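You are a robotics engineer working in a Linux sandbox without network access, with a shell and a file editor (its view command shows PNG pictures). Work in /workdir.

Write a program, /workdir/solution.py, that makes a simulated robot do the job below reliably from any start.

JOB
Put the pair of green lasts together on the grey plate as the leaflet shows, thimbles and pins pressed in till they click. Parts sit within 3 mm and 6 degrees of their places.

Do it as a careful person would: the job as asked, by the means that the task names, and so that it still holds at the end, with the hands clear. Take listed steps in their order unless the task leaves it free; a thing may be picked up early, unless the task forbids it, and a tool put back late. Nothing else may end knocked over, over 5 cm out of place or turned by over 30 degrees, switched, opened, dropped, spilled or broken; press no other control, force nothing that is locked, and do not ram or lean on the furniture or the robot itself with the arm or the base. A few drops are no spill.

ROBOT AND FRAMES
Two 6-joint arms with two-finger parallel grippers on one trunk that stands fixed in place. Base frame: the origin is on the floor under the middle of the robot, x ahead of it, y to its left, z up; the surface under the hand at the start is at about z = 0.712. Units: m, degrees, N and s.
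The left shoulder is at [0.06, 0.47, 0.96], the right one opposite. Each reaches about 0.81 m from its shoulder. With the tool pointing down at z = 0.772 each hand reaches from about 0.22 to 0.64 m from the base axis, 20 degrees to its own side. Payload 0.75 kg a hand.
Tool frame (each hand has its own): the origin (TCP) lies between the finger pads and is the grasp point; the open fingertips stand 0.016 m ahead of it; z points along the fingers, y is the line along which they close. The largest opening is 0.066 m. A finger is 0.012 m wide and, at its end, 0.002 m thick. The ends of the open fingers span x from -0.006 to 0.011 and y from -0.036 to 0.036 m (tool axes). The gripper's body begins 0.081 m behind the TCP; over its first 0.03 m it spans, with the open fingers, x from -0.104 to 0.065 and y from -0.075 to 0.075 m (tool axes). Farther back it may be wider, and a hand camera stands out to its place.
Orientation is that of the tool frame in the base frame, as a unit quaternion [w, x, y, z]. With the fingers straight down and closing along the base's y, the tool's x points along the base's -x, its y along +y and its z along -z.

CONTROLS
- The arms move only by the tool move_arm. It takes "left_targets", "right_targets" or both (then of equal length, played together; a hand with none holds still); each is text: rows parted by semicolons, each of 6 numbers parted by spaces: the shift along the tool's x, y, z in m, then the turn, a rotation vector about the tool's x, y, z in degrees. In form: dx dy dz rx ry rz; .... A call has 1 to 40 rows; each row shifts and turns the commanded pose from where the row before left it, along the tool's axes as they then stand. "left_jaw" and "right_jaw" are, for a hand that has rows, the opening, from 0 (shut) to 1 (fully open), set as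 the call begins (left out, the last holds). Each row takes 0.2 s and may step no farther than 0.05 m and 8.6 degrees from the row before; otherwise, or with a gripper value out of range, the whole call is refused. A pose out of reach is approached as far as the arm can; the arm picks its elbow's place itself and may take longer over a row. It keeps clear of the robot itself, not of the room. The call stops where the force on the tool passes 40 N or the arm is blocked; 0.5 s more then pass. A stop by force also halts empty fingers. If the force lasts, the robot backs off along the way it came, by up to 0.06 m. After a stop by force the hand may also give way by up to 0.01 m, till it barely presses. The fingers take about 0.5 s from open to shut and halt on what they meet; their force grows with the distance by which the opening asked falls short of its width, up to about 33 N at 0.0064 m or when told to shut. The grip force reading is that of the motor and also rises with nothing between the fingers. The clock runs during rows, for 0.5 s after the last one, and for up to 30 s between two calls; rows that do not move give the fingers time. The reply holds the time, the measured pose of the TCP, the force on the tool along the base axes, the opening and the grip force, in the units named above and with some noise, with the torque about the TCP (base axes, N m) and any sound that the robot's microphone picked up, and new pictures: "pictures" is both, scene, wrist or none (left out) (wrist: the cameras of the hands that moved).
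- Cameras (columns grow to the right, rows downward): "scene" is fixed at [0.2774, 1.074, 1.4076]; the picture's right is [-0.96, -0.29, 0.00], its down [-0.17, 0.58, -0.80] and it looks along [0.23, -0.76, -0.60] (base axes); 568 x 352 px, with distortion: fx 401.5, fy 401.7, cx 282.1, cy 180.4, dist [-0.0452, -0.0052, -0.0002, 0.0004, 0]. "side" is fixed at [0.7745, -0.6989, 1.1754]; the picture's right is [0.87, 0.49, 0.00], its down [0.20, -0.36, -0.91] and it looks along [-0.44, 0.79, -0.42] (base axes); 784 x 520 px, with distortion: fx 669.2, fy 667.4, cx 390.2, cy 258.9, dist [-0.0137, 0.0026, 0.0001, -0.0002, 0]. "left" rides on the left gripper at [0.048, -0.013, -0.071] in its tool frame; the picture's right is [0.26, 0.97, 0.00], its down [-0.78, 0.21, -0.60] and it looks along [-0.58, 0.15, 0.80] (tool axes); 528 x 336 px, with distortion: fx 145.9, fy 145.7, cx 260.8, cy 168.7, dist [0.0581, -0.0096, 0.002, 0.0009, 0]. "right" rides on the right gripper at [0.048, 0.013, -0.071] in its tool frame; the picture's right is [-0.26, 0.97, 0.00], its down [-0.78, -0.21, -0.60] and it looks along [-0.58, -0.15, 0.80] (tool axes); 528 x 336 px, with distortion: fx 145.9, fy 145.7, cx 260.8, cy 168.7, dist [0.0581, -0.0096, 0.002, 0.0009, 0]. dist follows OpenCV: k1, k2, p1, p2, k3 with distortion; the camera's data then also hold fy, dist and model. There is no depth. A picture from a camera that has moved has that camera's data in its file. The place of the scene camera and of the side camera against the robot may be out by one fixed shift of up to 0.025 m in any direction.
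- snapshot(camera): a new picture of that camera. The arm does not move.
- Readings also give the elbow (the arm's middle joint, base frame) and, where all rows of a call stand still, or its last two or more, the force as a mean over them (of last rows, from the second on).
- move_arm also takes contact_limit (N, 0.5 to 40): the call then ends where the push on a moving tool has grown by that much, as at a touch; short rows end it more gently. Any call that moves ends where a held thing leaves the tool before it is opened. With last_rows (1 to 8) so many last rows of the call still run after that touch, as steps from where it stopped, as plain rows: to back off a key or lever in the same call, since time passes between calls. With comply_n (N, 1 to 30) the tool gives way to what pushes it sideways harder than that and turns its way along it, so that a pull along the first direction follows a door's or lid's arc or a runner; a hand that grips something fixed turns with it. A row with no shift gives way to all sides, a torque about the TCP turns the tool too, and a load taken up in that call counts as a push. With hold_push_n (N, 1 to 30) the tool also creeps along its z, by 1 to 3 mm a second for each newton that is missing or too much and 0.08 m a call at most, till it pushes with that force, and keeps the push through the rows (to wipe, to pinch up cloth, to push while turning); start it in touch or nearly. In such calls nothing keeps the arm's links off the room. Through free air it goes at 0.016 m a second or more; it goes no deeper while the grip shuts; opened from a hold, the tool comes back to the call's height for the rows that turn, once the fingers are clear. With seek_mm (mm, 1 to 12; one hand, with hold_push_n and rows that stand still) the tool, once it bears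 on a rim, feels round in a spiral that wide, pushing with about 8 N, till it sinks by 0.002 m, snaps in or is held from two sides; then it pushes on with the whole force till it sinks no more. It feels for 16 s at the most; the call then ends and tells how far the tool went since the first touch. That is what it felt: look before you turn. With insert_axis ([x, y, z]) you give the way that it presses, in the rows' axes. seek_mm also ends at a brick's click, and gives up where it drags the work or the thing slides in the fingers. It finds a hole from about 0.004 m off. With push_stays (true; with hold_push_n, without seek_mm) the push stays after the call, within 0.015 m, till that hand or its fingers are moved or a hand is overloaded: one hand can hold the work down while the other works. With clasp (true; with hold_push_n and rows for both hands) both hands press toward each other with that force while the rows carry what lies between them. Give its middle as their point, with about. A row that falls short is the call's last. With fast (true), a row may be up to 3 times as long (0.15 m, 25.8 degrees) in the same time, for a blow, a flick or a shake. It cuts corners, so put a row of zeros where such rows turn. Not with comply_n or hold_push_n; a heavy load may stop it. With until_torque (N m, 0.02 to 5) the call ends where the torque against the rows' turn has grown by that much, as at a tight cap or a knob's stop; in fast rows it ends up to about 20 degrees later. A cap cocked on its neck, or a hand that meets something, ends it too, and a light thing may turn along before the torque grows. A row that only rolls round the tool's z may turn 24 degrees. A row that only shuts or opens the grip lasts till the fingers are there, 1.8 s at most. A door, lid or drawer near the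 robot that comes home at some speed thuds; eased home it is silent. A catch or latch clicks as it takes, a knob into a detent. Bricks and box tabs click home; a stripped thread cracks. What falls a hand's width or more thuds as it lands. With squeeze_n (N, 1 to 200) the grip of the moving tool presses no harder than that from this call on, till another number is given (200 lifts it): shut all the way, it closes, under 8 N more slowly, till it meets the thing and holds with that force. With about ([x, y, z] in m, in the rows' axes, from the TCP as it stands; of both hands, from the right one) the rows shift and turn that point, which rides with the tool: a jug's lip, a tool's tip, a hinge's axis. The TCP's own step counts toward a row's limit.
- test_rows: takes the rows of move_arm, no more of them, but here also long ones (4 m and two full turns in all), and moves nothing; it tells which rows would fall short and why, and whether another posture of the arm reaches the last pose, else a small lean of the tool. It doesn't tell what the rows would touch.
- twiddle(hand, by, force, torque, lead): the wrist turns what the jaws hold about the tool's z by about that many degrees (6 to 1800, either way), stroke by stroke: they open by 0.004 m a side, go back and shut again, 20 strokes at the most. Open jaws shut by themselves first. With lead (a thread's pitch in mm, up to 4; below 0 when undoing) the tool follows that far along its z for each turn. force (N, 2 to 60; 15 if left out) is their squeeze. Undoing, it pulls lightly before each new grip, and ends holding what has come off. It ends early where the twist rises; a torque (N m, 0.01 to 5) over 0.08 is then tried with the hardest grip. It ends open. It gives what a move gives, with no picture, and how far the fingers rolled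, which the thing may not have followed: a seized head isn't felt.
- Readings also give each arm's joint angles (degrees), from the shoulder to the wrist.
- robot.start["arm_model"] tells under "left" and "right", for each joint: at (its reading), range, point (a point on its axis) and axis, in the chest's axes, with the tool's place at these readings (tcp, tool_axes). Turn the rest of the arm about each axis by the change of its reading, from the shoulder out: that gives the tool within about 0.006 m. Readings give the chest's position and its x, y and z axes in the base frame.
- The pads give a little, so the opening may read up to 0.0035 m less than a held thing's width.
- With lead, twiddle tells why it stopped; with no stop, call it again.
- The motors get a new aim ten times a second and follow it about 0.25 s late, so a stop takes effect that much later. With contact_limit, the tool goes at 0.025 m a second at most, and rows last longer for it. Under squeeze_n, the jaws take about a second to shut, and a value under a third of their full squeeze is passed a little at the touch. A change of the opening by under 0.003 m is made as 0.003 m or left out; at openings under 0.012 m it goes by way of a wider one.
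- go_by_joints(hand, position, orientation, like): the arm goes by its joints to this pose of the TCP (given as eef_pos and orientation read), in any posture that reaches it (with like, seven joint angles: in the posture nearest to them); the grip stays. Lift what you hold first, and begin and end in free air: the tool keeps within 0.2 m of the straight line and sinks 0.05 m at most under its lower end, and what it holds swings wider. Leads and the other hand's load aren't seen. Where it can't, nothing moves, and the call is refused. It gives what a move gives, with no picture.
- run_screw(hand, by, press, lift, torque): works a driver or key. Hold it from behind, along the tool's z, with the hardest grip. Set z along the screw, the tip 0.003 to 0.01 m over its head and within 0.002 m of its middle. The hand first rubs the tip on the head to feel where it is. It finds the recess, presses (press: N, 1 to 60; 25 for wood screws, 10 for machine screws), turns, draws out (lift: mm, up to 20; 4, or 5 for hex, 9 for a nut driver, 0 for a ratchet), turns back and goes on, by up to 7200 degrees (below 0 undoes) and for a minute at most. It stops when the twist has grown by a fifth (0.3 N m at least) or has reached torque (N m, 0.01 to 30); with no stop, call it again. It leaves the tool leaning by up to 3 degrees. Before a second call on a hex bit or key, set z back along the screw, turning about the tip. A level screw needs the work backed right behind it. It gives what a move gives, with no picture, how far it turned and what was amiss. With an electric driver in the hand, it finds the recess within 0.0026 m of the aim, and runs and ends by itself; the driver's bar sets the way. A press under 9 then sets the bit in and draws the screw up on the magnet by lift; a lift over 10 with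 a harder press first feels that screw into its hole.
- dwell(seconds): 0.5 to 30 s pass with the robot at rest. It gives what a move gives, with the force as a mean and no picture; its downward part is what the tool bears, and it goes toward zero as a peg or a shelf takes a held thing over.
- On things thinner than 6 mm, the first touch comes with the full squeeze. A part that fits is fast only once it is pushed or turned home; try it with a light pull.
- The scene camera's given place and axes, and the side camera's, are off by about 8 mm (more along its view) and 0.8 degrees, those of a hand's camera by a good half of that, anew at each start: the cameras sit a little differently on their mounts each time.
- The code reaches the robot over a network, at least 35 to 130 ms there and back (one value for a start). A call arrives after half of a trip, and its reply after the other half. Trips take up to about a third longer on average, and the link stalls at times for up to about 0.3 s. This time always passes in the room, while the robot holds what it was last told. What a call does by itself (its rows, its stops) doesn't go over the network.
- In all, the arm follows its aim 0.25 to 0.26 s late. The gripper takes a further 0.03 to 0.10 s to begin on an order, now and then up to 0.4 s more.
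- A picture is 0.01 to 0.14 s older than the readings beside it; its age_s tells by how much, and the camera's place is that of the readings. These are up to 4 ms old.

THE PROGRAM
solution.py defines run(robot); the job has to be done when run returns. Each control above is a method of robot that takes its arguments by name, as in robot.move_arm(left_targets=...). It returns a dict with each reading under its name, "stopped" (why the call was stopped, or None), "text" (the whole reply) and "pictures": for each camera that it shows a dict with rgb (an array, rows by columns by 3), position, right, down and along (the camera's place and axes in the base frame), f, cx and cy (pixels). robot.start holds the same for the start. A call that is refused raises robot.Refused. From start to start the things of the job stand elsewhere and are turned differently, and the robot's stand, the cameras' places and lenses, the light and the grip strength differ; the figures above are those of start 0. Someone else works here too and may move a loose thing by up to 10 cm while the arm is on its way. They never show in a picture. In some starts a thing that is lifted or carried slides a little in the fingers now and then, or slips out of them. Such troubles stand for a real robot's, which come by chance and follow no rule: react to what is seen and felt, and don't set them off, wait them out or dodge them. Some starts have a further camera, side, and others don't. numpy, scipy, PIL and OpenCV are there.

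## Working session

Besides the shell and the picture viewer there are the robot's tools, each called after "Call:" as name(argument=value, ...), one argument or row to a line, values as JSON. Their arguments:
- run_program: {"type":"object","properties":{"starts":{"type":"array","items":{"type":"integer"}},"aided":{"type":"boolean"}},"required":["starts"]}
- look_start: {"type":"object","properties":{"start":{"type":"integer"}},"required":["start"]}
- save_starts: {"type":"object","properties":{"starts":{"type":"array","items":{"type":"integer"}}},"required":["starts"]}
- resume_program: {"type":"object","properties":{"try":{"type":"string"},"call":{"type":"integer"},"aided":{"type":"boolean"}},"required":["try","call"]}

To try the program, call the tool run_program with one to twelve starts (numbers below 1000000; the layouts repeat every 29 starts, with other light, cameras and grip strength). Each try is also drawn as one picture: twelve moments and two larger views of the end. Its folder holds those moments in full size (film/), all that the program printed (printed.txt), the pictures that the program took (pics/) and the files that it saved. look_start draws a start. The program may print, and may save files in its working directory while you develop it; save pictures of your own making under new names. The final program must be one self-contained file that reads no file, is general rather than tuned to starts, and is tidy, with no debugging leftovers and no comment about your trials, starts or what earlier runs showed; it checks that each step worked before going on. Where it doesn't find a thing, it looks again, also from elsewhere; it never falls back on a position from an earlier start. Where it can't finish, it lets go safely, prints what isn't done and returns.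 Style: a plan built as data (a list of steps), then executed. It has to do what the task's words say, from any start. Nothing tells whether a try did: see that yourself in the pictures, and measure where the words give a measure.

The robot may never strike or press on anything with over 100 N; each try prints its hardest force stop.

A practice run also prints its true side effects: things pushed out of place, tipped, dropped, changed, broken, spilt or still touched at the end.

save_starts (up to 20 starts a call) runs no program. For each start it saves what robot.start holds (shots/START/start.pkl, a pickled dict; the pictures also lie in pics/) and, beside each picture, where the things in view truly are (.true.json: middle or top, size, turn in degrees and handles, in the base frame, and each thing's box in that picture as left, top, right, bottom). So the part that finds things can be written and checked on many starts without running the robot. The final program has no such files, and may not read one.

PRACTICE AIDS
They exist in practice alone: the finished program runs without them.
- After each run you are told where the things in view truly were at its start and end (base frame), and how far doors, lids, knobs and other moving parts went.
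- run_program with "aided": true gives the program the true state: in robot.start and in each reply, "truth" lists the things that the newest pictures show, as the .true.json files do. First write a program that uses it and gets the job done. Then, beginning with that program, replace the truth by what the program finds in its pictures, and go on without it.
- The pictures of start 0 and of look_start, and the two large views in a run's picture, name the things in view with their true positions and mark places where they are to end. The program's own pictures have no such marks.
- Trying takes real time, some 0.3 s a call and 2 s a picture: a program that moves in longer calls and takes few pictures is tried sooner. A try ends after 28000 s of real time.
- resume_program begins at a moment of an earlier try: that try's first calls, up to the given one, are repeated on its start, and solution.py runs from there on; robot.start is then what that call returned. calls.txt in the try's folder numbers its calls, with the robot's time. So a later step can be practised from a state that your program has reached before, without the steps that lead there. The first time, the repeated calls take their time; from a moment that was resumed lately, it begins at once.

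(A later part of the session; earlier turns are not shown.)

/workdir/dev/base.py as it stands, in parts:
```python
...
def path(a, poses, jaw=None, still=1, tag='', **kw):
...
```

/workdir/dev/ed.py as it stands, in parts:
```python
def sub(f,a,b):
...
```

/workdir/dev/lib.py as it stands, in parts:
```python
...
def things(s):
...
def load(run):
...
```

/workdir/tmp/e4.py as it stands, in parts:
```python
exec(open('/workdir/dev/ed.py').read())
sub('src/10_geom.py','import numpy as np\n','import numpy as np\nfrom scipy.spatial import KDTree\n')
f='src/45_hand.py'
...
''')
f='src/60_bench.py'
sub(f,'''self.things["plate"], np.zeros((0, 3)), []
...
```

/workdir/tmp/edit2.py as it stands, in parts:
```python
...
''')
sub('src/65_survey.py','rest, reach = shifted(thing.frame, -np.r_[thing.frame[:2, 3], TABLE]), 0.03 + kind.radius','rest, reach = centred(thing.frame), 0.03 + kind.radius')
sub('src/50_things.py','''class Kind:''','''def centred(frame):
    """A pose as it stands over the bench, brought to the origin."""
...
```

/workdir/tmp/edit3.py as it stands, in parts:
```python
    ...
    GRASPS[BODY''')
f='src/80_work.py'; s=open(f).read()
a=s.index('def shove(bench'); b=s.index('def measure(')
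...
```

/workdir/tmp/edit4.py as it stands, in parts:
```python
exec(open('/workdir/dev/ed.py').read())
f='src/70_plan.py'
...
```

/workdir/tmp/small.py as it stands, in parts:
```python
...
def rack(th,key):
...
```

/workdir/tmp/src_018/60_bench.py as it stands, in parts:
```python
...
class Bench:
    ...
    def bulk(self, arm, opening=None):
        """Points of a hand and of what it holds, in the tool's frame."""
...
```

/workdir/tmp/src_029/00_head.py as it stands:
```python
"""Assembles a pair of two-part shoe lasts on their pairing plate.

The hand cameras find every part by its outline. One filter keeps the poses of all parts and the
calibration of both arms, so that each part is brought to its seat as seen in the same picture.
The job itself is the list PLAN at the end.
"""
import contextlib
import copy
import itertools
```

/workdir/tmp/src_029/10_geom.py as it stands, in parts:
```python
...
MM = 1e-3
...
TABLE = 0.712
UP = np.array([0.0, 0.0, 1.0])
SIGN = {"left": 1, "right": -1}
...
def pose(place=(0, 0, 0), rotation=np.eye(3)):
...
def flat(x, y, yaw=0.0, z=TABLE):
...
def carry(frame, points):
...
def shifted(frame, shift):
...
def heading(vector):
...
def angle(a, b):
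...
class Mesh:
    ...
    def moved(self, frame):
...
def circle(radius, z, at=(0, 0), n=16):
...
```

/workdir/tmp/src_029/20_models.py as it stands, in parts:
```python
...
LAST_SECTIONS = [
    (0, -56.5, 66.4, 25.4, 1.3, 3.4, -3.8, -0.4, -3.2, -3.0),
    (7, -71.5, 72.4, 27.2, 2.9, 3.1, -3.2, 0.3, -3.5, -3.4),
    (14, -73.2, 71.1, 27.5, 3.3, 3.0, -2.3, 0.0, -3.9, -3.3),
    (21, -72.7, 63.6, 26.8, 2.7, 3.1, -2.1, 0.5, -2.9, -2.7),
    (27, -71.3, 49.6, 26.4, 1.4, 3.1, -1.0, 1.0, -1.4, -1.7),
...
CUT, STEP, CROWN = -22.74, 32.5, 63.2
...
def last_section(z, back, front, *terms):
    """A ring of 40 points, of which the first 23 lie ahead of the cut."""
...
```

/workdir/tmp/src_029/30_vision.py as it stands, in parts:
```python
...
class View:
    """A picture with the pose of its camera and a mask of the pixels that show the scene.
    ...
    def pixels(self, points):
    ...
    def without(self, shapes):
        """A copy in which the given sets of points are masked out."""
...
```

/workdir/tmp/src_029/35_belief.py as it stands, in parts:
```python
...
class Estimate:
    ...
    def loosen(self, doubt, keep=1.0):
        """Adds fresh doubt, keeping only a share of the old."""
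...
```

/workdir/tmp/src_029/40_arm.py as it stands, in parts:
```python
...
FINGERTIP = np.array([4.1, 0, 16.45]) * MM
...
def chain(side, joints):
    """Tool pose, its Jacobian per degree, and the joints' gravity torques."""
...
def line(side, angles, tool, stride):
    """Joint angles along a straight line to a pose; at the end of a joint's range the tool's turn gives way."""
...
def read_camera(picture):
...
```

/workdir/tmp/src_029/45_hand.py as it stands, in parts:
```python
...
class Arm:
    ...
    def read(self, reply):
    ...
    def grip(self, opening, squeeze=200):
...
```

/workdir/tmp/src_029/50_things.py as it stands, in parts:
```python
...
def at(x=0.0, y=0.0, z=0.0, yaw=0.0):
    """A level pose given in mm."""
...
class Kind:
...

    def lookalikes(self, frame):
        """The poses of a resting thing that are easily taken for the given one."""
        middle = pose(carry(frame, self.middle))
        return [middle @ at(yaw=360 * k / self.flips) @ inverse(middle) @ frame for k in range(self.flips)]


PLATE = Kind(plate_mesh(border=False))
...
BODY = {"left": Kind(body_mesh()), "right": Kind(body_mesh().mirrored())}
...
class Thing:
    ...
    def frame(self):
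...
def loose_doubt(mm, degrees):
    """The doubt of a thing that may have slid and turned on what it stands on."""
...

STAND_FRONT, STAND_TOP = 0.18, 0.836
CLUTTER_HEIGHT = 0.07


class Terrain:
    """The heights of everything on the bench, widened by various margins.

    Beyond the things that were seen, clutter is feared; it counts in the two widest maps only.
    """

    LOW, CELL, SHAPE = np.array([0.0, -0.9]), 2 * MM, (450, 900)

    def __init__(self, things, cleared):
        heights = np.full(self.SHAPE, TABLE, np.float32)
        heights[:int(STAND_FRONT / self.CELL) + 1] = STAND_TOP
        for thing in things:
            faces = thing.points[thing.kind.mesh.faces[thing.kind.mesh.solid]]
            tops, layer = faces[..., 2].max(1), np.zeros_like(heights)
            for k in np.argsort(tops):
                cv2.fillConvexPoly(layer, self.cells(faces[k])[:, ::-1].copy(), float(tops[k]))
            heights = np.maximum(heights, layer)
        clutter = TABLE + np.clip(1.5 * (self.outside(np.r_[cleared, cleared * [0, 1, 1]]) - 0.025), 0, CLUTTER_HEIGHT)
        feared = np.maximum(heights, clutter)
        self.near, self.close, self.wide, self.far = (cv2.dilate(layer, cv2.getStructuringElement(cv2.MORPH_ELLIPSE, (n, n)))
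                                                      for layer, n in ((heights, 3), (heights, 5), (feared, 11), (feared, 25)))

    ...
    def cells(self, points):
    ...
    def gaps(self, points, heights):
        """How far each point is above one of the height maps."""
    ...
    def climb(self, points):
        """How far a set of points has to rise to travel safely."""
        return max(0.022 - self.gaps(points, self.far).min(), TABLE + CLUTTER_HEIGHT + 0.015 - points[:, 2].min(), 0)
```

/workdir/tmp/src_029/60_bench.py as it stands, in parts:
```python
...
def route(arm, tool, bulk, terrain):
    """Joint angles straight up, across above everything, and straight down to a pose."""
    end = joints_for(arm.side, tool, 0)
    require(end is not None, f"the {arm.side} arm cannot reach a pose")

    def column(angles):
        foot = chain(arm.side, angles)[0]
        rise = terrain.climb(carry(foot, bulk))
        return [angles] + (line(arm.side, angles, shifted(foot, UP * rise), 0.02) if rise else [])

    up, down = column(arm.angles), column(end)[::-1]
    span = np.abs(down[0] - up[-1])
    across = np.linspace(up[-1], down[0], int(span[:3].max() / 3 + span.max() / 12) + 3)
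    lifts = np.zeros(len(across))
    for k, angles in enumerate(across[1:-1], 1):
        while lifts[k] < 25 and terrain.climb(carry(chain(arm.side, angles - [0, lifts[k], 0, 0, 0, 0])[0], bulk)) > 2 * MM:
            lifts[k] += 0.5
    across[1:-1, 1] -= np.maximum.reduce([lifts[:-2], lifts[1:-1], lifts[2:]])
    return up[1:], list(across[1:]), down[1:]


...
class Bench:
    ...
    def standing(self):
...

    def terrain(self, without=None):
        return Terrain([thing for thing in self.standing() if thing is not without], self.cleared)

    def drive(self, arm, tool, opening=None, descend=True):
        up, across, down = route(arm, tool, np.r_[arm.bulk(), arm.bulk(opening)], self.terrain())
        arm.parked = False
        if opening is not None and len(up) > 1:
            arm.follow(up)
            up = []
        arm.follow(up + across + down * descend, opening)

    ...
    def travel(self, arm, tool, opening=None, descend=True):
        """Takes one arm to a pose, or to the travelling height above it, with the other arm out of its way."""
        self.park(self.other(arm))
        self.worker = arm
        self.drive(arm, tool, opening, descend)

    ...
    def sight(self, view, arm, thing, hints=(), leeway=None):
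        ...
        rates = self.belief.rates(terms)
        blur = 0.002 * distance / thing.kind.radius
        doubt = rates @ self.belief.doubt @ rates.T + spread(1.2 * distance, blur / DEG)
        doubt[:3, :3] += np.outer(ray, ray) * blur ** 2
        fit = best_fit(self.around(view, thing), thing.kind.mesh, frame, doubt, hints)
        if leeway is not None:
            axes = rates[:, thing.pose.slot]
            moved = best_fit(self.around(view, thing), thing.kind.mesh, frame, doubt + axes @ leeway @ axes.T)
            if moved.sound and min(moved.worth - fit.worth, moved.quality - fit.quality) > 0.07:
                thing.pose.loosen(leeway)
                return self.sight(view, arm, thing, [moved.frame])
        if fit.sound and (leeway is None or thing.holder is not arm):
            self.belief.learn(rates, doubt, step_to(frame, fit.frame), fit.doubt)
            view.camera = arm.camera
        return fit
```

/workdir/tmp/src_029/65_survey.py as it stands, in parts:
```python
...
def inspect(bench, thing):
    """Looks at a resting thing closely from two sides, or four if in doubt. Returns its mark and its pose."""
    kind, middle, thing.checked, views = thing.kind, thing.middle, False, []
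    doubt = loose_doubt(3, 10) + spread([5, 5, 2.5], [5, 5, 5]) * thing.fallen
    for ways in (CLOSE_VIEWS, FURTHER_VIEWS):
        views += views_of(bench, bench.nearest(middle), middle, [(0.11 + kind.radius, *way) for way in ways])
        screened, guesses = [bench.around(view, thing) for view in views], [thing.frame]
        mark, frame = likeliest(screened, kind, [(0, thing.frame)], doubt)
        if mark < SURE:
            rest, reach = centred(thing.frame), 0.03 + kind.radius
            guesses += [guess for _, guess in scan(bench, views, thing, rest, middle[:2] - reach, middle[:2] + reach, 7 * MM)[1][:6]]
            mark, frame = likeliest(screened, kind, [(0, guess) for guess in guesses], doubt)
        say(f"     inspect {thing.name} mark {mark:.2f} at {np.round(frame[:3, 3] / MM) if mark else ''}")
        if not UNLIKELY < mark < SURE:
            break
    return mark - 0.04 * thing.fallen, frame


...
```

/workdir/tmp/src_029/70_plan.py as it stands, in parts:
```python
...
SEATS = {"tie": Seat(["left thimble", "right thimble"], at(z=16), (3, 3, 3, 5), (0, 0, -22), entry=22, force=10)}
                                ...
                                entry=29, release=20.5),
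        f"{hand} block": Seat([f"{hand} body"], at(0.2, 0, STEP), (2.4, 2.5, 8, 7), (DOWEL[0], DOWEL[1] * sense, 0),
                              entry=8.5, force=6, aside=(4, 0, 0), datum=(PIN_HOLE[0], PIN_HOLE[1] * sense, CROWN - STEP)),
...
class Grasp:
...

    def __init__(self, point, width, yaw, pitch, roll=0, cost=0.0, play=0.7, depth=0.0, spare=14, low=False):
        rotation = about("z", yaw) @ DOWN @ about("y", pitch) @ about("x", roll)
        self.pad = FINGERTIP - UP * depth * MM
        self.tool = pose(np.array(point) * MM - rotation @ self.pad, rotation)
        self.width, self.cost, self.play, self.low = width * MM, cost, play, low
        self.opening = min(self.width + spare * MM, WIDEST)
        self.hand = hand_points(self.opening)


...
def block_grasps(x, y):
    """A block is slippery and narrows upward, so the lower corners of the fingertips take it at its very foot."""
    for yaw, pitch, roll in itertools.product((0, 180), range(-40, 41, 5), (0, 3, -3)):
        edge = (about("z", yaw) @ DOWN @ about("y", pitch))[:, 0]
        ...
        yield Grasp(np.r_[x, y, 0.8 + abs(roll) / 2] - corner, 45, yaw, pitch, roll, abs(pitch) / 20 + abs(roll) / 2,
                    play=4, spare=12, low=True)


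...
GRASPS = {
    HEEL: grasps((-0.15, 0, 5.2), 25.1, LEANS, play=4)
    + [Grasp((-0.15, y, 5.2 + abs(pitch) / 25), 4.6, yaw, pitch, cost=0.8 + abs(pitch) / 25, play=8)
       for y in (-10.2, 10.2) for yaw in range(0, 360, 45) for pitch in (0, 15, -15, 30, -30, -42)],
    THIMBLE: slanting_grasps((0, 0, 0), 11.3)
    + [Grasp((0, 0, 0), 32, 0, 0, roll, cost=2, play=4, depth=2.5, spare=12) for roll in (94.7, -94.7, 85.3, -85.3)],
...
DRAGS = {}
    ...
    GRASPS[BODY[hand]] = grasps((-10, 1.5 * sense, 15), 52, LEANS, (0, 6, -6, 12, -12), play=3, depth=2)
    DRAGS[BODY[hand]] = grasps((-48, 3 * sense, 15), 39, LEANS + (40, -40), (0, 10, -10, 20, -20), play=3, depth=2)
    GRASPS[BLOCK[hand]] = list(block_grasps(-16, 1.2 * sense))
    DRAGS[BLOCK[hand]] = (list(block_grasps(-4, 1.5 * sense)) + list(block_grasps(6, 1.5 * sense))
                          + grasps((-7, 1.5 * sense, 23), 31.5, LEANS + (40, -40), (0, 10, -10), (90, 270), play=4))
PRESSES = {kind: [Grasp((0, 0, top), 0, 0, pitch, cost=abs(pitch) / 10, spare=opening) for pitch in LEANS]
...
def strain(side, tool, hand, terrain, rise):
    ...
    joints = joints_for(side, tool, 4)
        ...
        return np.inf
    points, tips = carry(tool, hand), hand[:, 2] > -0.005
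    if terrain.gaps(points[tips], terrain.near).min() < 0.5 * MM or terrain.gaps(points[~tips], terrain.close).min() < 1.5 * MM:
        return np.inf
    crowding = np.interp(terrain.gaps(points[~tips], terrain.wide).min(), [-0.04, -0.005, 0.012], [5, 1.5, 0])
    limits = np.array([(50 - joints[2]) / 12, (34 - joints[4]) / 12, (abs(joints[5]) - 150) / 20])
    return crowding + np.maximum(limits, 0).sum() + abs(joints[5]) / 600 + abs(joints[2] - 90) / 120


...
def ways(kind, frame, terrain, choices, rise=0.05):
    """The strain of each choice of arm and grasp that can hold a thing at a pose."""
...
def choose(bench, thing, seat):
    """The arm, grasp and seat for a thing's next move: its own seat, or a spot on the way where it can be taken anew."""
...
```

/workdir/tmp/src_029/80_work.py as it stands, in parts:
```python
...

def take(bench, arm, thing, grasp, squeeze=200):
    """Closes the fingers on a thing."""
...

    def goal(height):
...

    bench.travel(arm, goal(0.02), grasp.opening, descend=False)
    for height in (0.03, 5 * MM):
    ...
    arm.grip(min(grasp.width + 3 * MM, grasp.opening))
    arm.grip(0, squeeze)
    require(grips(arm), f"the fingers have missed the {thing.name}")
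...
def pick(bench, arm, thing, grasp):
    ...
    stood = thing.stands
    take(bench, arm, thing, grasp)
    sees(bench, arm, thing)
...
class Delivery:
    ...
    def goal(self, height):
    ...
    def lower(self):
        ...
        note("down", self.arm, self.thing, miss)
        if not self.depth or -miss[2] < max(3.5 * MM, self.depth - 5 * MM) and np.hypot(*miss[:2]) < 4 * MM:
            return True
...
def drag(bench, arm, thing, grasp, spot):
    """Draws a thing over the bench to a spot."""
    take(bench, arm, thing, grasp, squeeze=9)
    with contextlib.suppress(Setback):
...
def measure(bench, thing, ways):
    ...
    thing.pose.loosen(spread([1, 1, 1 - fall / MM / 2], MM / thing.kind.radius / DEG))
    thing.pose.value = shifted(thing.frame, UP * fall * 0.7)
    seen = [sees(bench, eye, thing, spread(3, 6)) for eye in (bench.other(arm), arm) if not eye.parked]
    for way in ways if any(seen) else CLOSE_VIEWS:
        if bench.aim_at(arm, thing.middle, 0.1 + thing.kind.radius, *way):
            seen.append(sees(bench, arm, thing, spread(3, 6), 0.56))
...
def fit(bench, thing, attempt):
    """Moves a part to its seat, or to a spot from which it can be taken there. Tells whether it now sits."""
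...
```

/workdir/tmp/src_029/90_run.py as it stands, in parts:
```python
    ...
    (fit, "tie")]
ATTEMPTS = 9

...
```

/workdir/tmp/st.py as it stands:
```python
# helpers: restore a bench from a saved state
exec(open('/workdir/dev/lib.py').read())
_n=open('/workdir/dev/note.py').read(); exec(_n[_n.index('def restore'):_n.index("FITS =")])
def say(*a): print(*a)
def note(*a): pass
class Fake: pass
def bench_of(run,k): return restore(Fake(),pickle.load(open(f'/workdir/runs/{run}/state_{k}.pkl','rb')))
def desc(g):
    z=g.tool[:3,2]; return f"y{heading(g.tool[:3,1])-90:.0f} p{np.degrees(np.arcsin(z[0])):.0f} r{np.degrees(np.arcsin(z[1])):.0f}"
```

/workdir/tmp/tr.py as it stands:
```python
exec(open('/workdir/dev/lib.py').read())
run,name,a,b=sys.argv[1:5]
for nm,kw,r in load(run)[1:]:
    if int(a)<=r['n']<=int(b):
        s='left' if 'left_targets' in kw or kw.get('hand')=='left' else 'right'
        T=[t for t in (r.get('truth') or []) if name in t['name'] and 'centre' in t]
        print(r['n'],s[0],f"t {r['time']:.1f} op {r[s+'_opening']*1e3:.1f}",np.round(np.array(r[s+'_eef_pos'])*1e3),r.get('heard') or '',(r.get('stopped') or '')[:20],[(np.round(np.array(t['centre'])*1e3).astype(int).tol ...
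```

View /workdir/runs/029_start106/film.png

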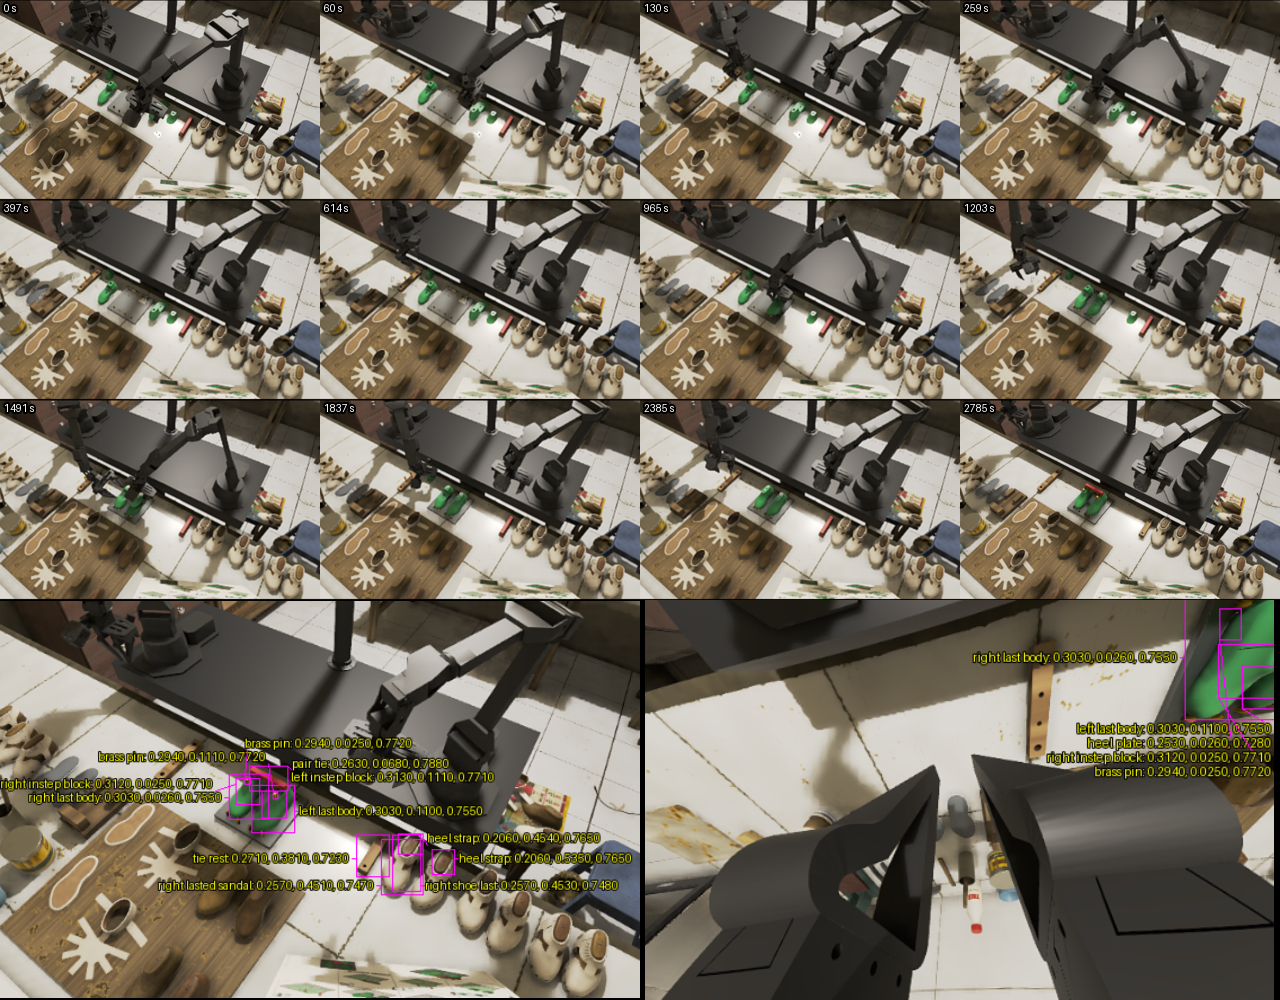

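```bash
cd /workdir; python3 tmp/tr.py 029_start106 "right instep" 794 800 | cut -c1-140; python3 tmp/tr.py 029_start106 "right instep" 878 883 | cut -c1-140; python3 tmp/tr.py 029_start106 "right instep" 1028 1033 | cut -c1-140; cat > tmp/p106.py <<'E'
exec(open('/workdir/tmp/st.py').read())
b=bench_of('029_start106',12); th=b.things['right block']; S=SEATS['right block']; th.pose.value=flat(.202,-.167,16); ter=b.terrain(without=th)
arm,g,seat=choose(b,th,S); print(arm.side,desc(g),carry(g.tool,FINGERTIP)*1e3,seat.local[:3,3],heading(seat.local[:,0]))
st=ways(th.kind,th.frame,ter,itertools.product(SIGN,DRAGS[th.kind]))
for (s,g),v in sorted(st.items(),key=lambda p:p[1]+p[0][1].cost)[:12]: print(s,desc(g),(carry(g.tool,FINGERTIP)*1e3).round(1),round(v,1),g.cost)
r=last_section(*LAST_SECTIONS[5]); r2=last_section(*LAST_SECTIONS[6])
for R in (r,r2): print([(x,round(float(np.interp(x,R[:12,0],R[:12,1])),1),round(float(np.interp(x,R[11:23,0][::-1],R[11:23,1][::-1])),1)) for x in (-22,-16,-10,-4,2,6,12,18)])
E
python3 tmp/p106.py; cat tmp/pl.py | cut -c1-200
```

```text
794 r t 1574.0 op 56.1 [ 216. -159.  727.]   [([212, -161, 727], 17.0, 0)]
795 r t 1574.8 op 56.4 [ 216. -159.  727.]   [([212, -161, 727], 17.0, 0)]
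796 r t 1576.2 op 48.6 [ 215. -157.  727.]   [([212, -160, 727], 17.0, 0)]
797 r t 1577.7 op 45.0 [ 214. -156.  727.]   [([210, -158, 727], 18.0, 0)]
798 r t 1580.2 op 19.5 [ 252. -137.  727.]  stopped in row 7 (ri [([216, -152, 727], 16.0, 0)]
799 r t 1581.6 op 57.6 [ 252. -137.  728.]   [([216, -152, 727], 16.0, 0)]
800 r t 1583.0 op 57.6 [ 255. -134.  756.]   [([216, -152, 727], 16.0, 0)]
878 r t 1763.2 op 56.7 [ 215. -145.  730.]   [([216, -146, 727], 17.0, 0)]
879 r t 1764.0 op 56.4 [ 215. -145.  730.]   [([216, -146, 727], 17.0, 0)]
880 r t 1765.1 op 47.4 [ 216. -147.  730.]   [([216, -146, 727], 17.0, 0)]
881 r t 1766.7 op 45.3 [ 216. -147.  730.]   [([216, -147, 727], 16.0, 0)]
882 r t 1768.6 op 27.6 [ 237. -133.  736.]  stopped in row 5 (ri [([218, -143, 727], 16.0, 0)]
883 r t 1770.0 op 56.7 [ 237. -133.  736.]   [([218, -143, 727], 16.0, 0)]
1028 r t 2075.4 op 57.6 [ 222. -137.  726.]   [([218, -139, 727], 14.0, 0)]
1029 r t 2076.1 op 57.6 [ 222. -137.  726.]   [([218, -139, 727], 14.0, 0)]
1030 r t 2077.5 op 49.8 [ 222. -138.  726.]   [([218, -139, 727], 14.0, 0)]
1031 r t 2083.6 op 45.9 [ 222. -137.  726.]   [([218, -138, 728], 15.0, 0)]
1032 r t 2085.9 op 25.8 [ 248. -136.  729.]  stopped in row 5 (ri [([223, -142, 727], 7.0, 0)]
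1033 r t 2087.2 op 57.3 [ 248. -136.  729.]   [([223, -142, 727], 7.0, 0)]
exec(open('/workdir/dev/lib.py').read())
class Fake:
    def __init__(s): s.start=pickle.load(open('/workdir/shots/0/start.pkl','rb'))
def setup(s):
    b=Bench(Fake()); T=things(s); g=lambda n:sorted([t for t in T if t['name']==n],key=lambda t:-t['centre'][1])
    for a in b.arms.values(): a.joints=joints_for(a.side,a.home); a.parked=True
    def put(name,t,dyaw=0):
        th=b.things[name]; f=flat(0,0,t['yaw']+dyaw)@(th.kind.lies if th.kind.stands is None else th.kind.stands); m=carry(f,th.kind.middle); th.put(shifted(f,np.r_[np.array(t['centre'][:2])-m[:2],0])
    put('plate',g('pairing plate')[0],90); put('tie',g('pair tie')[0]); b.things['rest'].put(b.things['tie'].frame@inverse(TIE.stands),spread(1,1))
    P=g('brass pin'); c=np.mean([p['centre'] for p in P],0); put('rack',dict(centre=c,yaw=heading(np.array(P[0]['centre'])-P[1]['centre'])))
    for k,side in enumerate(SIGN):
        put(side+' body',g(side+' last body')[0]); put(side+' block',g(side+' instep block')[0]); put(side+' heel plate',g('heel plate')[k]); put(side+' thimble',g('steel thimble')[k],180*(s//29%2)); 
    return b
def helper(b,arm,g,th,seat):
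    tool=stance(arm.side,th.kind,shifted(seat.frame(b),UP*seat.release),g.tool,g.hand,b.terrain(without=th),seat.entry-seat.release+0.02)[1]
    arm.joints=joints_for(arm.side,shifted(tool,UP*(seat.entry-seat.release+0.006)),0); arm.opening=g.width; out=[]
    if arm.joints is None: arm.joints=joints_for(arm.side,arm.home); return '?'
    b.drive=lambda h,t,o:out.append(t); known=th.known; th.known=False
    target=carry(seat.frame(b),seat.tip)+UP*(seat.entry+0.011); t0=time.time(); b.assist(arm,target); th.known=known
    y=arm.tool[:3,1]; arm.joints=joints_for(arm.side,arm.home)
    if not out: return 'NONE'
    z=out[0][:3,2]; return f'{np.linalg.norm(carry(out[0],b.other(arm).mount.value[:3,3])-target)*100:.0f}/{angle(z,-UP):.0f}/{abs(z@y):.1f}'
if __name__=='__main__':
  for s in map(int,sys.argv[1:]):
    try: b=setup(s)
    except Exception as e: print(s,'no data',e); continue
    o=[]; H=[]; t0=time.time()
    for name in [f'{h} {n}' for n in('heel plate','body','thimble','block','pin') for h in SIGN]+['tie']:
        th=b.things[name]; w=''
        try:
          for leg in range(3):
            arm,g,seat=choose(b,th,SEATS[name]); w+='DRAG'*(g not in GRASPS[th.kind]); w+=f'{arm.side[0].upper()}{th.cost:.1f}'; th.put(seat.frame(b),spread(1,1))
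            if seat is SEATS[name]: break
            w+='>'
          h=helper(b,arm,g,th,seat)
          if th.kind is PIN and h in('NONE','?'): H.append(name[0]+name.split()[-1][:2]+':'+h)
          for touches in TUCKS*(th.kind is HEEL)+([PRESSES[th.kind]] if th.kind in PRESSES else []):
            try: a,t,_=choose_touch(b,th,th.frame,touches); w+=f' touch{angle(t.tool[:3,2],-UP):.0f}'*bool(angle(t.tool[:3,2],-UP)>15)
            except Setback: w+=' FAILtouch'
        except Setback:
          ter=b.terrain(without=th); ch=list(itertools.product(SIGN,GRASPS[th.kind])); S=SEATS[name]
          st=ways(th.kind,th.frame,ter,ch); en=ways(th.kind,shifted(S.frame(b),UP*S.release),ter,ch)
          w+=f'FAIL(at {th.middle[:2]} yaw {heading(th.frame[:,2 if th.kind is THIMBLE else 0]):.0f} starts {len(st)} ends {len(en)})'; th.put(SEATS[name].frame(b),spread(1,1))
        if 'F' in w or '>' in w or 't' in w or getattr(th,'cost',0)>3.5: o.append(name[0]+name.split()[-1][:2]+' '+w)
    print(s,f'{time.time()-t0:.0f}s',' '.join(o),'|',' '.join(H),flush=True)Traceback (most recent call last):
  File "/workdir/tmp/p106.py", line 3, in <module>
    arm,g,seat=choose(b,th,S); print(arm.side,desc(g),carry(g.tool,FINGERTIP)*1e3,seat.local[:3,3],heading(seat.local[:,0]))
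               ~~~~~~^^^^^^^^
  File "/workdir/src/70_plan.py", line 178, in choose
    require(choice, f"there is no way to move the {thing.name}")
    ~~~~~~~^^^^^^^^^^^^^^^^^^^^^^^^^^^^^^^^^^^^^^^^^^^^^^^^^^^^^
  File "/workdir/src/45_hand.py", line 56, in require
    raise Setback(complaint)
Setback: there is no way to move the right block
```

```bash
cd /workdir; sed -i 's/^arm,g,seat=choose.*$//; s/flat(.202,-.167,16)/flat(.202,-.167,16,0.713)/' tmp/p106.py; python3 tmp/p106.py; python3 - <<'E'
exec(open('/workdir/dev/lib.py').read())
import re
for s in range(29):
    try: T=things(s)
    except Exception as e: print(s,'-'); continue
    P=[t for t in T if t['name']=='pairing plate'][0]
    o=[f"{t['name'].split()[0][0]}{t['name'].split()[-1][:3]} {t['centre'][0]*1e3:.0f},{t['centre'][1]*1e3:.0f} y{t['yaw']:.0f}" for t in T if 'centre' in t and t['centre'][0]<0.255 and any(w in t['name'] for w in ('instep','last body','thimble','heel plate','brass pin','pair tie'))]
    if o: print(s,round(P['centre'][0],3),o)
E
```

```text
right y2 p-30 r-3 [ 1.8 -1.5  4.7] 2.5 3.0
[(-22, -21.1, 24.9), (-16, -21.2, 25.0), (-10, -21.4, 25.1), (-4, -21.6, 25.1), (2, -21.7, 24.9), (6, -21.7, 24.7), (12, -21.4, 24.0), (18, -20.6, 22.7)]
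[(-22, -20.4, 22.6), (-16, -20.3, 22.5), (-10, -20.1, 22.2), (-4, -19.8, 21.9), (2, -19.3, 21.3), (6, -18.7, 20.6), (12, -17.1, 19.0), (18, -13.9, 15.6)]Traceback (most recent call last):
  File "<stdin>", line 6, in <module>
IndexError: list index out of range
```

```bash
cd /workdir; ls shots | tr '\n' ' '; ls shots/19/pics 2>/dev/null | head; ls runs/029_start106/film runs/029_start106/pics | head -30; cat > tmp/slab.py <<'E'
exec(open('/workdir/dev/lib.py').read())
s=int(sys.argv[1]); st=pickle.load(open(f'/workdir/shots/{s}/start.pkl','rb')); ims=[]
for c in ('side','scene'):
    if c not in st['pictures']: continue
    p=st['pictures'][c]; v=View(p,read_camera(p)); im=cv2.resize(p['rgb'],None,fx=1.6,fy=1.6,interpolation=cv2.INTER_CUBIC)
    for (x,z),col in zip([(0.18,0.836),(0.18,0.80),(0.18,0.712)],[(255,0,0),(0,255,0),(0,100,255)]):
        for q in v.pixels(np.array([[x,y,z] for y in np.arange(-0.6,0.6,0.03)])): cv2.circle(im,tuple((q*1.6).round().astype(int).tolist()),1,col,-1)
    ims.append(im)
cv2.imwrite('/workdir/tmp/g.png',ims[0][...,::-1])
E
python3 tmp/slab.py 19
```

```text
0 1 10 11 12 13 14 15 16 17 18 19 2 20 21 22 23 24 25 26 27 28 3 4 5 6 7 8 9 000_left.json
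000_left.png
000_left.true.json
000_right.json
000_right.png
000_right.true.json
000_scene.json
000_scene.png
000_scene.true.json
000_side.json
runs/029_start106/film:
00_0s.png
01_60s.png
02_130s.png
03_259s.png
04_397s.png
05_614s.png
06_965s.png
07_1203s.png
08_1491s.png
09_1837s.png
10_2385s.png
11_2785s.png

runs/029_start106/pics:
000_left.json
000_left.png
000_right.json
000_right.png
000_scene.json
000_scene.png
000_side.json
000_side.png
006_left.json
006_left.png
009_left.json
009_left.png
011_left.json
011_left.png
015_left.json
```

View /workdir/tmp/g.png

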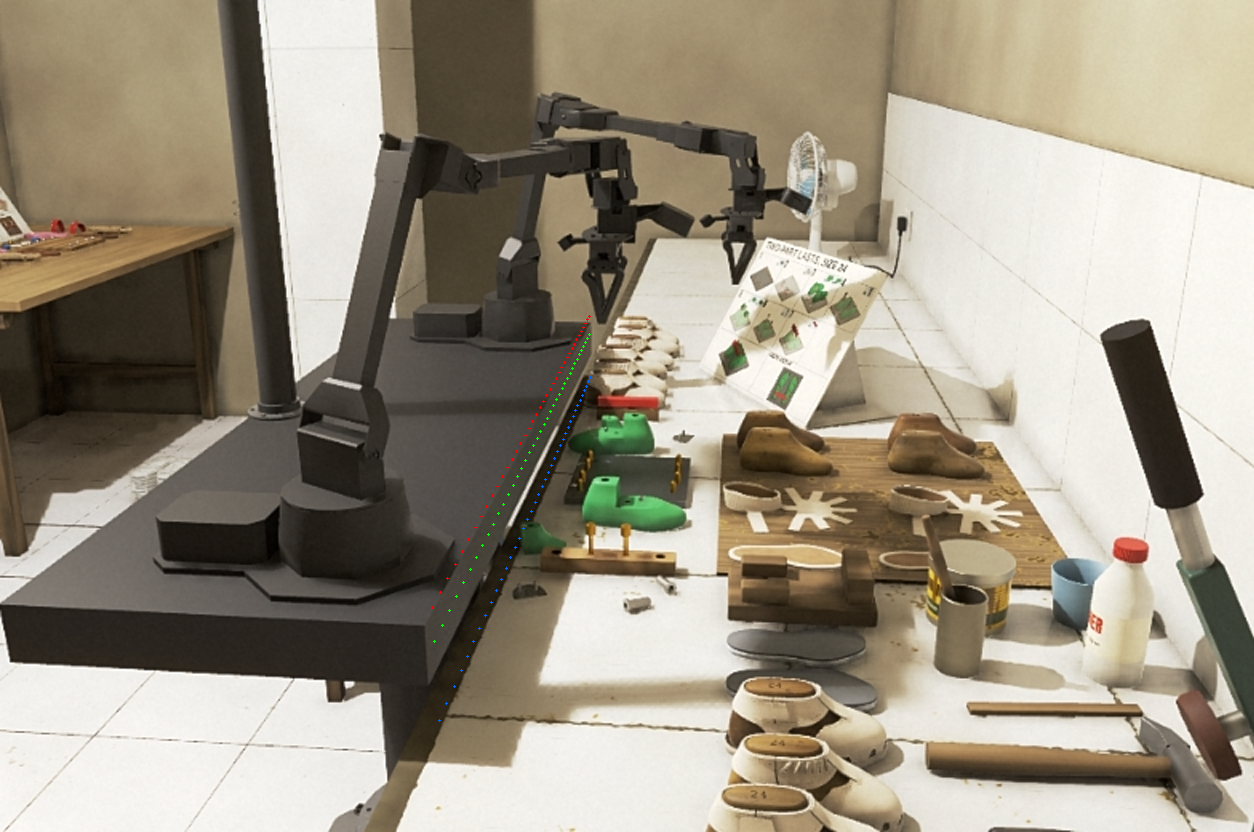

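```bash
cd /workdir; python3 - <<'E'
exec(open('/workdir/dev/lib.py').read())
import re
for s in range(29):
    T=things(s)
    P=[t for t in T if t['name']=='pairing plate']
    o=[f"{t['name'].split()[0][0]}{t['name'].split()[-1][:3]} {t['centre'][0]*1e3:.0f},{t['centre'][1]*1e3:.0f} y{t['yaw']:.0f}" for t in T if 'centre' in t and t['centre'][0]<0.262 and any(w in t['name'] for w in ('instep','last body','thimble','heel plate','brass pin','pair tie'))]
    print(s,round(P[0]['centre'][0],3) if P else '?',o,end=' ; ' if not o else '\n')
E
seq 0 28 | OMP_NUM_THREADS=1 xargs -P2 -n4 python3 tmp/pl.py 2>&1 | sort -n | cut -c1-200
```

```text
0 0.454 [] ; 1 ? ['hpla 242,-218 y-160', 'sthi 243,-124 y-148']
2 0.454 [] ; 3 0.454 [] ; 4 0.354 ['sthi 251,-210 y169']
5 0.404 [] ; 6 0.404 [] ; 7 0.454 [] ; 8 0.404 [] ; 9 0.454 [] ; 10 0.404 [] ; 11 0.354 ['sthi 244,-260 y155']
12 0.404 [] ; 13 0.454 [] ; 14 0.404 [] ; 15 0.404 [] ; 16 0.404 [] ; 17 ? [] ; 18 0.454 [] ; 19 0.304 ['lbod 259,213 y180', 'hpla 213,-294 y-66', 'rblo 212,-161 y17']
20 0.454 [] ; 21 0.404 [] ; 22 0.404 [] ; 23 0.404 [] ; 24 0.354 [] ; 25 0.454 [] ; 26 0.504 [] ; 27 0.454 [] ; 28 0.504 [] ; 0 12s lth R4.0>L0.6 | 
1 no data list index out of range
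2 10s rpl R4.0 rbo R4.4 rbl R3.5>L1.3 | 
3 11s lth R3.6 | 
4 17s lth R4.5>R0.7 | 
5 15s rth R4.0>R0.5 | 
6 9s  | 
7 8s  | 
8 11s  | 
9 9s rth R3.6>R0.4 | 
10 14s rth R3.8>R0.6 | 
11 14s rth R4.7>R0.5 | 
12 10s rbl R3.9>L0.9 | 
13 11s  | 
14 18s rth R4.1>R0.6 | 
15 12s rth R3.7>R0.6 rbl R3.4>L0.8 | 
16 9s  | 
17 no data list index out of range
18 9s  | 
19 15s lpl L0.7 FAILtouch rpl R4.4>R0.7 FAILtouch lth R4.0>R0.6 rbl DRAGR5.4>R0.5 | 
20 12s lth R4.0>L0.6 | 
21 13s rth R3.9 | 
22 16s lth R4.1>R0.5 rbl R5.1>R0.4 | 
23 12s  | 
24 10s  | 
25 11s rbl R3.6 | 
26 15s lpl L4.6>R1.3 lbo L4.0>R1.5 lbl L4.3>R2.0 tti L4.2 | 
27 10s  | 
28 9s  | 
```

```bash
cd /workdir; cat > tmp/e30.py <<'E'
exec(open('/workdir/dev/ed.py').read())
# terrain
sub('src/50_things.py','''STAND_FRONT, STAND_TOP = 0.18, 0.836
CLUTTER_HEIGHT = 0.07


class Terrain:
    """The heights of everything on the bench, widened by various margins.

    Beyond the things that were seen, clutter is feared; it counts in the two widest maps only.
    """

    LOW, CELL, SHAPE = np.array([0.0, -0.9]), 2 * MM, (450, 900)

    def __init__(self, things, cleared):
        heights = np.full(self.SHAPE, TABLE, np.float32)
        heights[:int(STAND_FRONT / self.CELL) + 1] = STAND_TOP
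        for thing in things:''','''# The robot's stand is a slab that overhangs the bench.
SLAB_FRONT, SLAB_BOTTOM, SLAB_TOP = 0.18, 0.79, 0.836
CLUTTER_HEIGHT, STRAY = 0.07, 0.1


def overhung(points, bottom=0.0, margin=0.014):
    """How far those of some points that are above `bottom` reach under the slab, or into it."""
    beside = (points[:, 2] > bottom) & (points[:, 2] < SLAB_TOP + 5 * MM)
    return max(SLAB_FRONT + margin - points[beside, 0].min(initial=1), 0)


class Terrain:
    """The heights of everything on the bench, widened by various margins.

    The slab, and the clutter that is feared beyond the things that were seen, count in the two widest maps only.
    A further map holds all the places to which loose things may have strayed unseen.
    """

    LOW, CELL, SHAPE = np.array([0.0, -0.9]), 2 * MM, (450, 900)

    def __init__(self, things, cleared, floor, unseen):
        heights = np.full(self.SHAPE, floor, np.float32)
        self.strays = np.full(self.SHAPE, TABLE + unseen, np.float32)
        for thing in things:''')
sub('src/50_things.py','''            heights = np.maximum(heights, layer)
''','''            heights = np.maximum(heights, layer)
            if thing.kind is not PLATE and not thing.seated:
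                cv2.circle(layer, self.cells(thing.middle)[::-1].tolist(), int((STRAY + thing.kind.radius) / self.CELL), tops.max(), -1)
                self.strays = np.maximum(self.strays, layer)
''')
sub('src/50_things.py','''        feared = np.maximum(heights, clutter)
''','''        feared = np.maximum(heights, clutter)
        feared[:int(SLAB_FRONT / self.CELL) + 1] = SLAB_TOP
''')
sub('src/50_things.py','''        return max(0.022 - self.gaps(points, self.far).min(), TABLE + CLUTTER_HEIGHT + 0.015 - points[:, 2].min(), 0)''',
'''        return max(0.022 - self.gaps(points, self.far).min(), 0.015 - self.gaps(points, self.strays).min(), 0)''')
sub('src/50_things.py','''    def lookalikes(self, frame):''','''    def levelled(self, frame):
        """The nearest pose in which it rests on the bench or in its rack."""
        upright = frame[2, 2] > 0.7
        rest = self.stands if upright and self.stands is not None else self.lies
        return flat(*frame[:2, 3], heading(frame[:, 0 if upright else 2])) @ rest

    def lookalikes(self, frame):''')
sub('src/60_bench.py','''    def terrain(self, without=None):
        return Terrain([thing for thing in self.standing() if thing is not without], self.cleared)
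''','''    def terrain(self, without=None):
        """The terrain without one thing. What is held is carried low, as long as all the other things are known."""
        floor = min(without.points[:, 2].min(), TABLE) if without and without.known else TABLE
        low = self.worker.held and all(thing.known or thing.kind.radius < 0.03 for thing in self.things.values())
        return Terrain([thing for thing in self.standing() if thing is not without], self.cleared, floor, 0.018 if low else CLUTTER_HEIGHT)
''')
sub('src/60_bench.py','''    """Joint angles straight up, across above everything, and straight down to a pose."""''','''    """Joint angles out from under the slab and straight up, across above everything, and likewise down to a pose."""''')
sub('src/60_bench.py','''        foot = chain(arm.side, angles)[0]
        rise = terrain.climb(carry(foot, bulk))
        return [angles] + (line(arm.side, angles, shifted(foot, UP * rise), 0.02) if rise else [])
''','''        path = [angles]
        for way, length in ((AHEAD, overhung), (UP, terrain.climb)):
            foot = chain(arm.side, path[-1])[0]
            if length(carry(foot, bulk)):
                path += line(arm.side, path[-1], shifted(foot, way * length(carry(foot, bulk))), 0.02)
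        return path
''')
sub('src/00_head.py' if 'UP = ' in open('/workdir/src/00_head.py').read() else 'src/10_geom.py','UP = np.array([0.0, 0.0, 1.0])','AHEAD, _, UP = np.eye(3)')
sub('src/60_bench.py','''        up, across, down = route(arm, tool, np.r_[arm.bulk(), arm.bulk(opening)], self.terrain())
        arm.parked = False
''','''        bulk = np.r_[arm.bulk(), arm.bulk(opening)]
        up, across, down = route(arm, tool, bulk, self.terrain())
        arm.parked, descend = False, descend or bool(overhung(carry(tool, bulk)))
''')
sub('src/60_bench.py','''        """Takes one arm to a pose, or to the travelling height above it, with the other arm out of its way."""''','''        """Takes one arm to a pose, or to the travelling height if that is straight above it, with the other arm out of its way."""''')
sub('src/60_bench.py','''min(moved.worth - fit.worth, moved.quality - fit.quality) > 0.07:''','''min(moved.worth - fit.worth, moved.quality - fit.quality) > (0.14 if thing.holder in (None, arm) else 0.07):''')
sub('src/70_plan.py','''    points, tips = carry(tool, hand), hand[:, 2] > -0.005
    if terrain.gaps''','''    points, tips = carry(tool, hand), hand[:, 2] > -0.005
    if overhung(points, SLAB_BOTTOM - 0.035, 5 * MM):
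        return np.inf
    if overhung(points):
        points, tips = np.r_[points, points + AHEAD * overhung(points) + UP * 0.015], np.r_[tips, tips]
    if terrain.gaps''')
sub('src/70_plan.py','''play=0.7, depth=0.0, spare=14, low=False):''','''play=0.7, depth=0.0, spare=14, low=False, squeeze=200):''')
sub('src/70_plan.py','''        self.width, self.cost, self.play, self.low = width * MM, cost, play, low''','''        self.width, self.cost, self.play, self.low, self.squeeze = width * MM, cost, play, low, squeeze''')
sub('src/70_plan.py','''    """A block is slippery and narrows upward, so the lower corners of the fingertips take it at its very foot."""''','''    """A block is slippery and narrows upward, so the lower corners of the fingertips take it gently at its very foot."""''')
sub('src/70_plan.py','''play=4, spare=12, low=True)''','''play=4, spare=12, low=True, squeeze=13)''')
sub('src/70_plan.py','''(0, 10, -10, 20, -20), play=3, depth=2)''','''(0, 10, -10, 20, -20), play=3, depth=2, squeeze=9)''')
sub('src/70_plan.py','''(0, 10, -10), (90, 270), play=4))''','''(0, 10, -10), (90, 270), play=4, squeeze=9))''')
sub('src/70_plan.py','''at(0.2, 0, STEP), (2.4, 2.5, 8, 7)''','''at(0.2, 0, STEP), (2.8, 3, 8, 7)''')
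sub('src/80_work.py','def take(bench, arm, thing, grasp, squeeze=200):','def take(bench, arm, thing, grasp):')
sub('src/80_work.py','arm.grip(0, squeeze)','arm.grip(0, grasp.squeeze)')
sub('src/80_work.py','take(bench, arm, thing, grasp, squeeze=9)','take(bench, arm, thing, grasp)')
sub('src/80_work.py','bench.travel(arm, goal(0.02), grasp.opening, descend=False)','bench.travel(arm, goal(0.03), grasp.opening, descend=False)')
sub('src/80_work.py','max(3.5 * MM, self.depth - 5 * MM)','max(2.8 * MM, self.depth - 5.7 * MM)')
sub('src/80_work.py','''    thing.pose.value = shifted(thing.frame, UP * fall * 0.7)
''','''    thing.pose.value = shifted(thing.frame, UP * fall * 0.7)
    for base in (bench.things[name] for name in SEATS[thing.name].bases):
        base.pose.loosen(loose_doubt(0.8, 1.2) * (base.kind in BODY.values()))
''')
sub('src/65_survey.py','''    kind, middle, thing.checked, views = thing.kind, thing.middle, False, []
''','''    if not thing.fallen:
        thing.pose.value = thing.kind.levelled(thing.frame)
    kind, middle, thing.checked, views = thing.kind, thing.middle, False, []
''')
sub('src/90_run.py','ATTEMPTS = 9','ATTEMPTS = 12')
E
python3 tmp/e30.py; python3 dev/lint.py; grep -h -B0 "down" runs/029_*/notes.txt | awk '$5<13 && $5>8.5' | awk '{for(i=1;i<=NF;i++) if($i=="d") print $5, $(i+3)}' | sort -n | awk '{printf "%s:%s ", $1,$2}'; OMP_NUM_THREADS=1 python3 tmp/p91.py | cut -c1-150 | grep -v "^029"; python3 tmp/p106.py | head -3; cat dev/mks.py | cut -c1-250
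```

```text
undefined STATES in run
unused ['opening', 'os', 'run', 'sys', 'time', 'top']
unread attribute trust
unread attribute share
unread attribute line
longest line 296
9.4:1.0 9.6:0.2 9.6:0.3 9.6:0.3 9.6:0.3 9.7:-0.4 9.7:0.6 9.7:0.7 9.7:1.1 9.7:1.7 9.8:-1.2 9.8:0.3 9.8:0.5 9.8:0.8 9.8:0.9 9.8:1.0 9.8:1.4 9.8:1.5 9.9:-0.1 9.9:-9.3 9.9:0.4 9.9:0.5 9.9:1.1 9.9:1.2 9.9:1.2 9.9:1.6 10.2:1.3 11.2:0.5 11.3:-16.9 11.3:0.2 11.3:0.3 11.4:-0.0 11.4:-0.0 11.4:-0.1 11.4:-16.7 11.4:0.3 11.4:0.5 11.4:1.0 11.4:1.2 11.4:1.5 11.4:4.4 11.5:-16.4 11.5:-17.2 11.5:-17.2 11.5:0.5 11.5:0.7 11.5:0.9 11.6:-0.1 11.6:0.3 36 121 [0.28 0.27 0.71] 1.0992237593357883 [0.35 0.06 0.76] 0.46098223268622435
(<__main__.Arm object at 0x7fde5e22d550>, <__main__.Grasp object at 0x7fde5e2c54f0>) 1.3390932277570124
77 46 [0.5  0.16 0.71] 1.176860455459922 [ 0.51 -0.03  0.76] 0.5271726366411473
(<__main__.Arm object at 0x7fde5e51bb10>, <__main__.Grasp object at 0x7fde5e2c7e30>) 4.1739374772303695
right y2 p-30 r-3 [ 1.8 -1.5  4.7] 2.5 3.0
[(-22, -21.1, 24.9), (-16, -21.2, 25.0), (-10, -21.4, 25.1), (-4, -21.6, 25.1), (2, -21.7, 24.9), (6, -21.7, 24.7), (12, -21.4, 24.0), (18, -20.6, 22.7)]
[(-22, -20.4, 22.6), (-16, -20.3, 22.5), (-10, -20.1, 22.2), (-4, -19.8, 21.9), (2, -19.3, 21.3), (6, -18.7, 20.6), (12, -17.1, 19.0), (18, -13.9, 15.6)]
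# mks.py RUN:K:LIMIT ... : writes dev/state.py with several states, chosen by the robot's time
import sys,pickle,base64,zlib
S={}
for arg in sys.argv[1:]:
    run,name,limit=arg.split(':'); st=pickle.load(open(f'/workdir/runs/{run}/state_{name}.pkl','rb'))
    st['step']=int(name); st['limit']=int(limit); st['start']=dict(st['start']); st['start']['pictures']={k:{a:b for a,b in p.items() if a!='rgb'} for k,p in st['start']['pictures'].items()}
    S[max(a['reply']['time'] for a in st['arms'].values())]=st; print(run,'call',st['n'])
open('/workdir/dev/state.py','w').write('import base64,zlib\nSTATES=pickle.loads(zlib.decompress(base64.b64decode(%r)))\n'%base64.b64encode(zlib.compress(pickle.dumps(S))))
```

```bash
cd /workdir; cat > tmp/e31.py <<'E'
exec(open('/workdir/dev/ed.py').read())
sub('src/50_things.py','''        """The nearest pose in which it rests on the bench or in its rack."""
        upright = frame[2, 2] > 0.7
        rest = self.stands if upright and self.stands is not None else self.lies
        return flat(*frame[:2, 3], heading(frame[:, 0 if upright else 2])) @ rest
''','''        """The exact pose of resting on the bench or in its rack, if the given one is close to that."""
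        rests = [flat(*frame[:2, 3], heading(frame[:, 0 if rest[2, 2] > 0.5 else 2])) @ rest
                 for rest in (self.lies, self.stands) if rest is not None]
        return next((rest for rest in rests if abs(rest - frame)[2, 3] < 5 * MM and angle(rest[:3, 2], frame[:3, 2]) < 8), frame)
''')
sub('src/65_survey.py','''    if not thing.fallen:
        thing.pose.value = thing.kind.levelled(thing.frame)
''','''    thing.pose.value = thing.kind.levelled(thing.frame)
''')
E
python3 tmp/e31.py; cat > tmp/p106.py <<'E'
exec(open('/workdir/tmp/st.py').read())
b=bench_of('029_start106',12); th=b.things['right block']; S=SEATS['right block']
for x in (0.208,0.202,0.196,0.19):
    th.pose.value=flat(x,-.167,16); ter=b.terrain(without=th)
    st=ways(th.kind,th.frame,ter,itertools.product(SIGN,GRASPS[th.kind]))
    print(x,[(s,desc(g),round(v,1),g.cost) for (s,g),v in sorted(st.items(),key=lambda p:p[1]+p[0][1].cost)[:5]])
    try: arm,g,seat=choose(b,th,S); print('  ',g in GRASPS[th.kind],arm.side,desc(g),seat.local[:3,3],heading(seat.local[:,0]),th.cost, overhung(carry(th.frame@g.tool,g.hand)))
    except Setback as e: print(e)
E
OMP_NUM_THREADS=1 python3 tmp/p106.py | cut -c1-250;  OMP_NUM_THREADS=1 python3 tmp/pl.py 19 4 11 24 26| cut -c1-200
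```

```text
0.208 []
   False right y-178 p-30 r-3 [ 0.28 -0.12  0.71] -9.000000000000005 5.287008448219292 0.0007995830926460501
0.202 []
there is no way to move the right block
0.196 []
there is no way to move the right block
0.19 []
there is no way to move the right block
19 14s lpl L0.7 FAILtouch rpl R4.4>R0.7 FAILtouch lth R4.0>R0.6 rbl DRAGR5.4>R0.5 | 
4 15s lth R4.5>R0.7 | 
11 14s rth R4.7>R0.5 | 
24 10s  | 
26 11s lpl L4.6>R1.3 lbo L4.0>R1.5 lbl L4.3>R2.0 tti L4.2 | 
```

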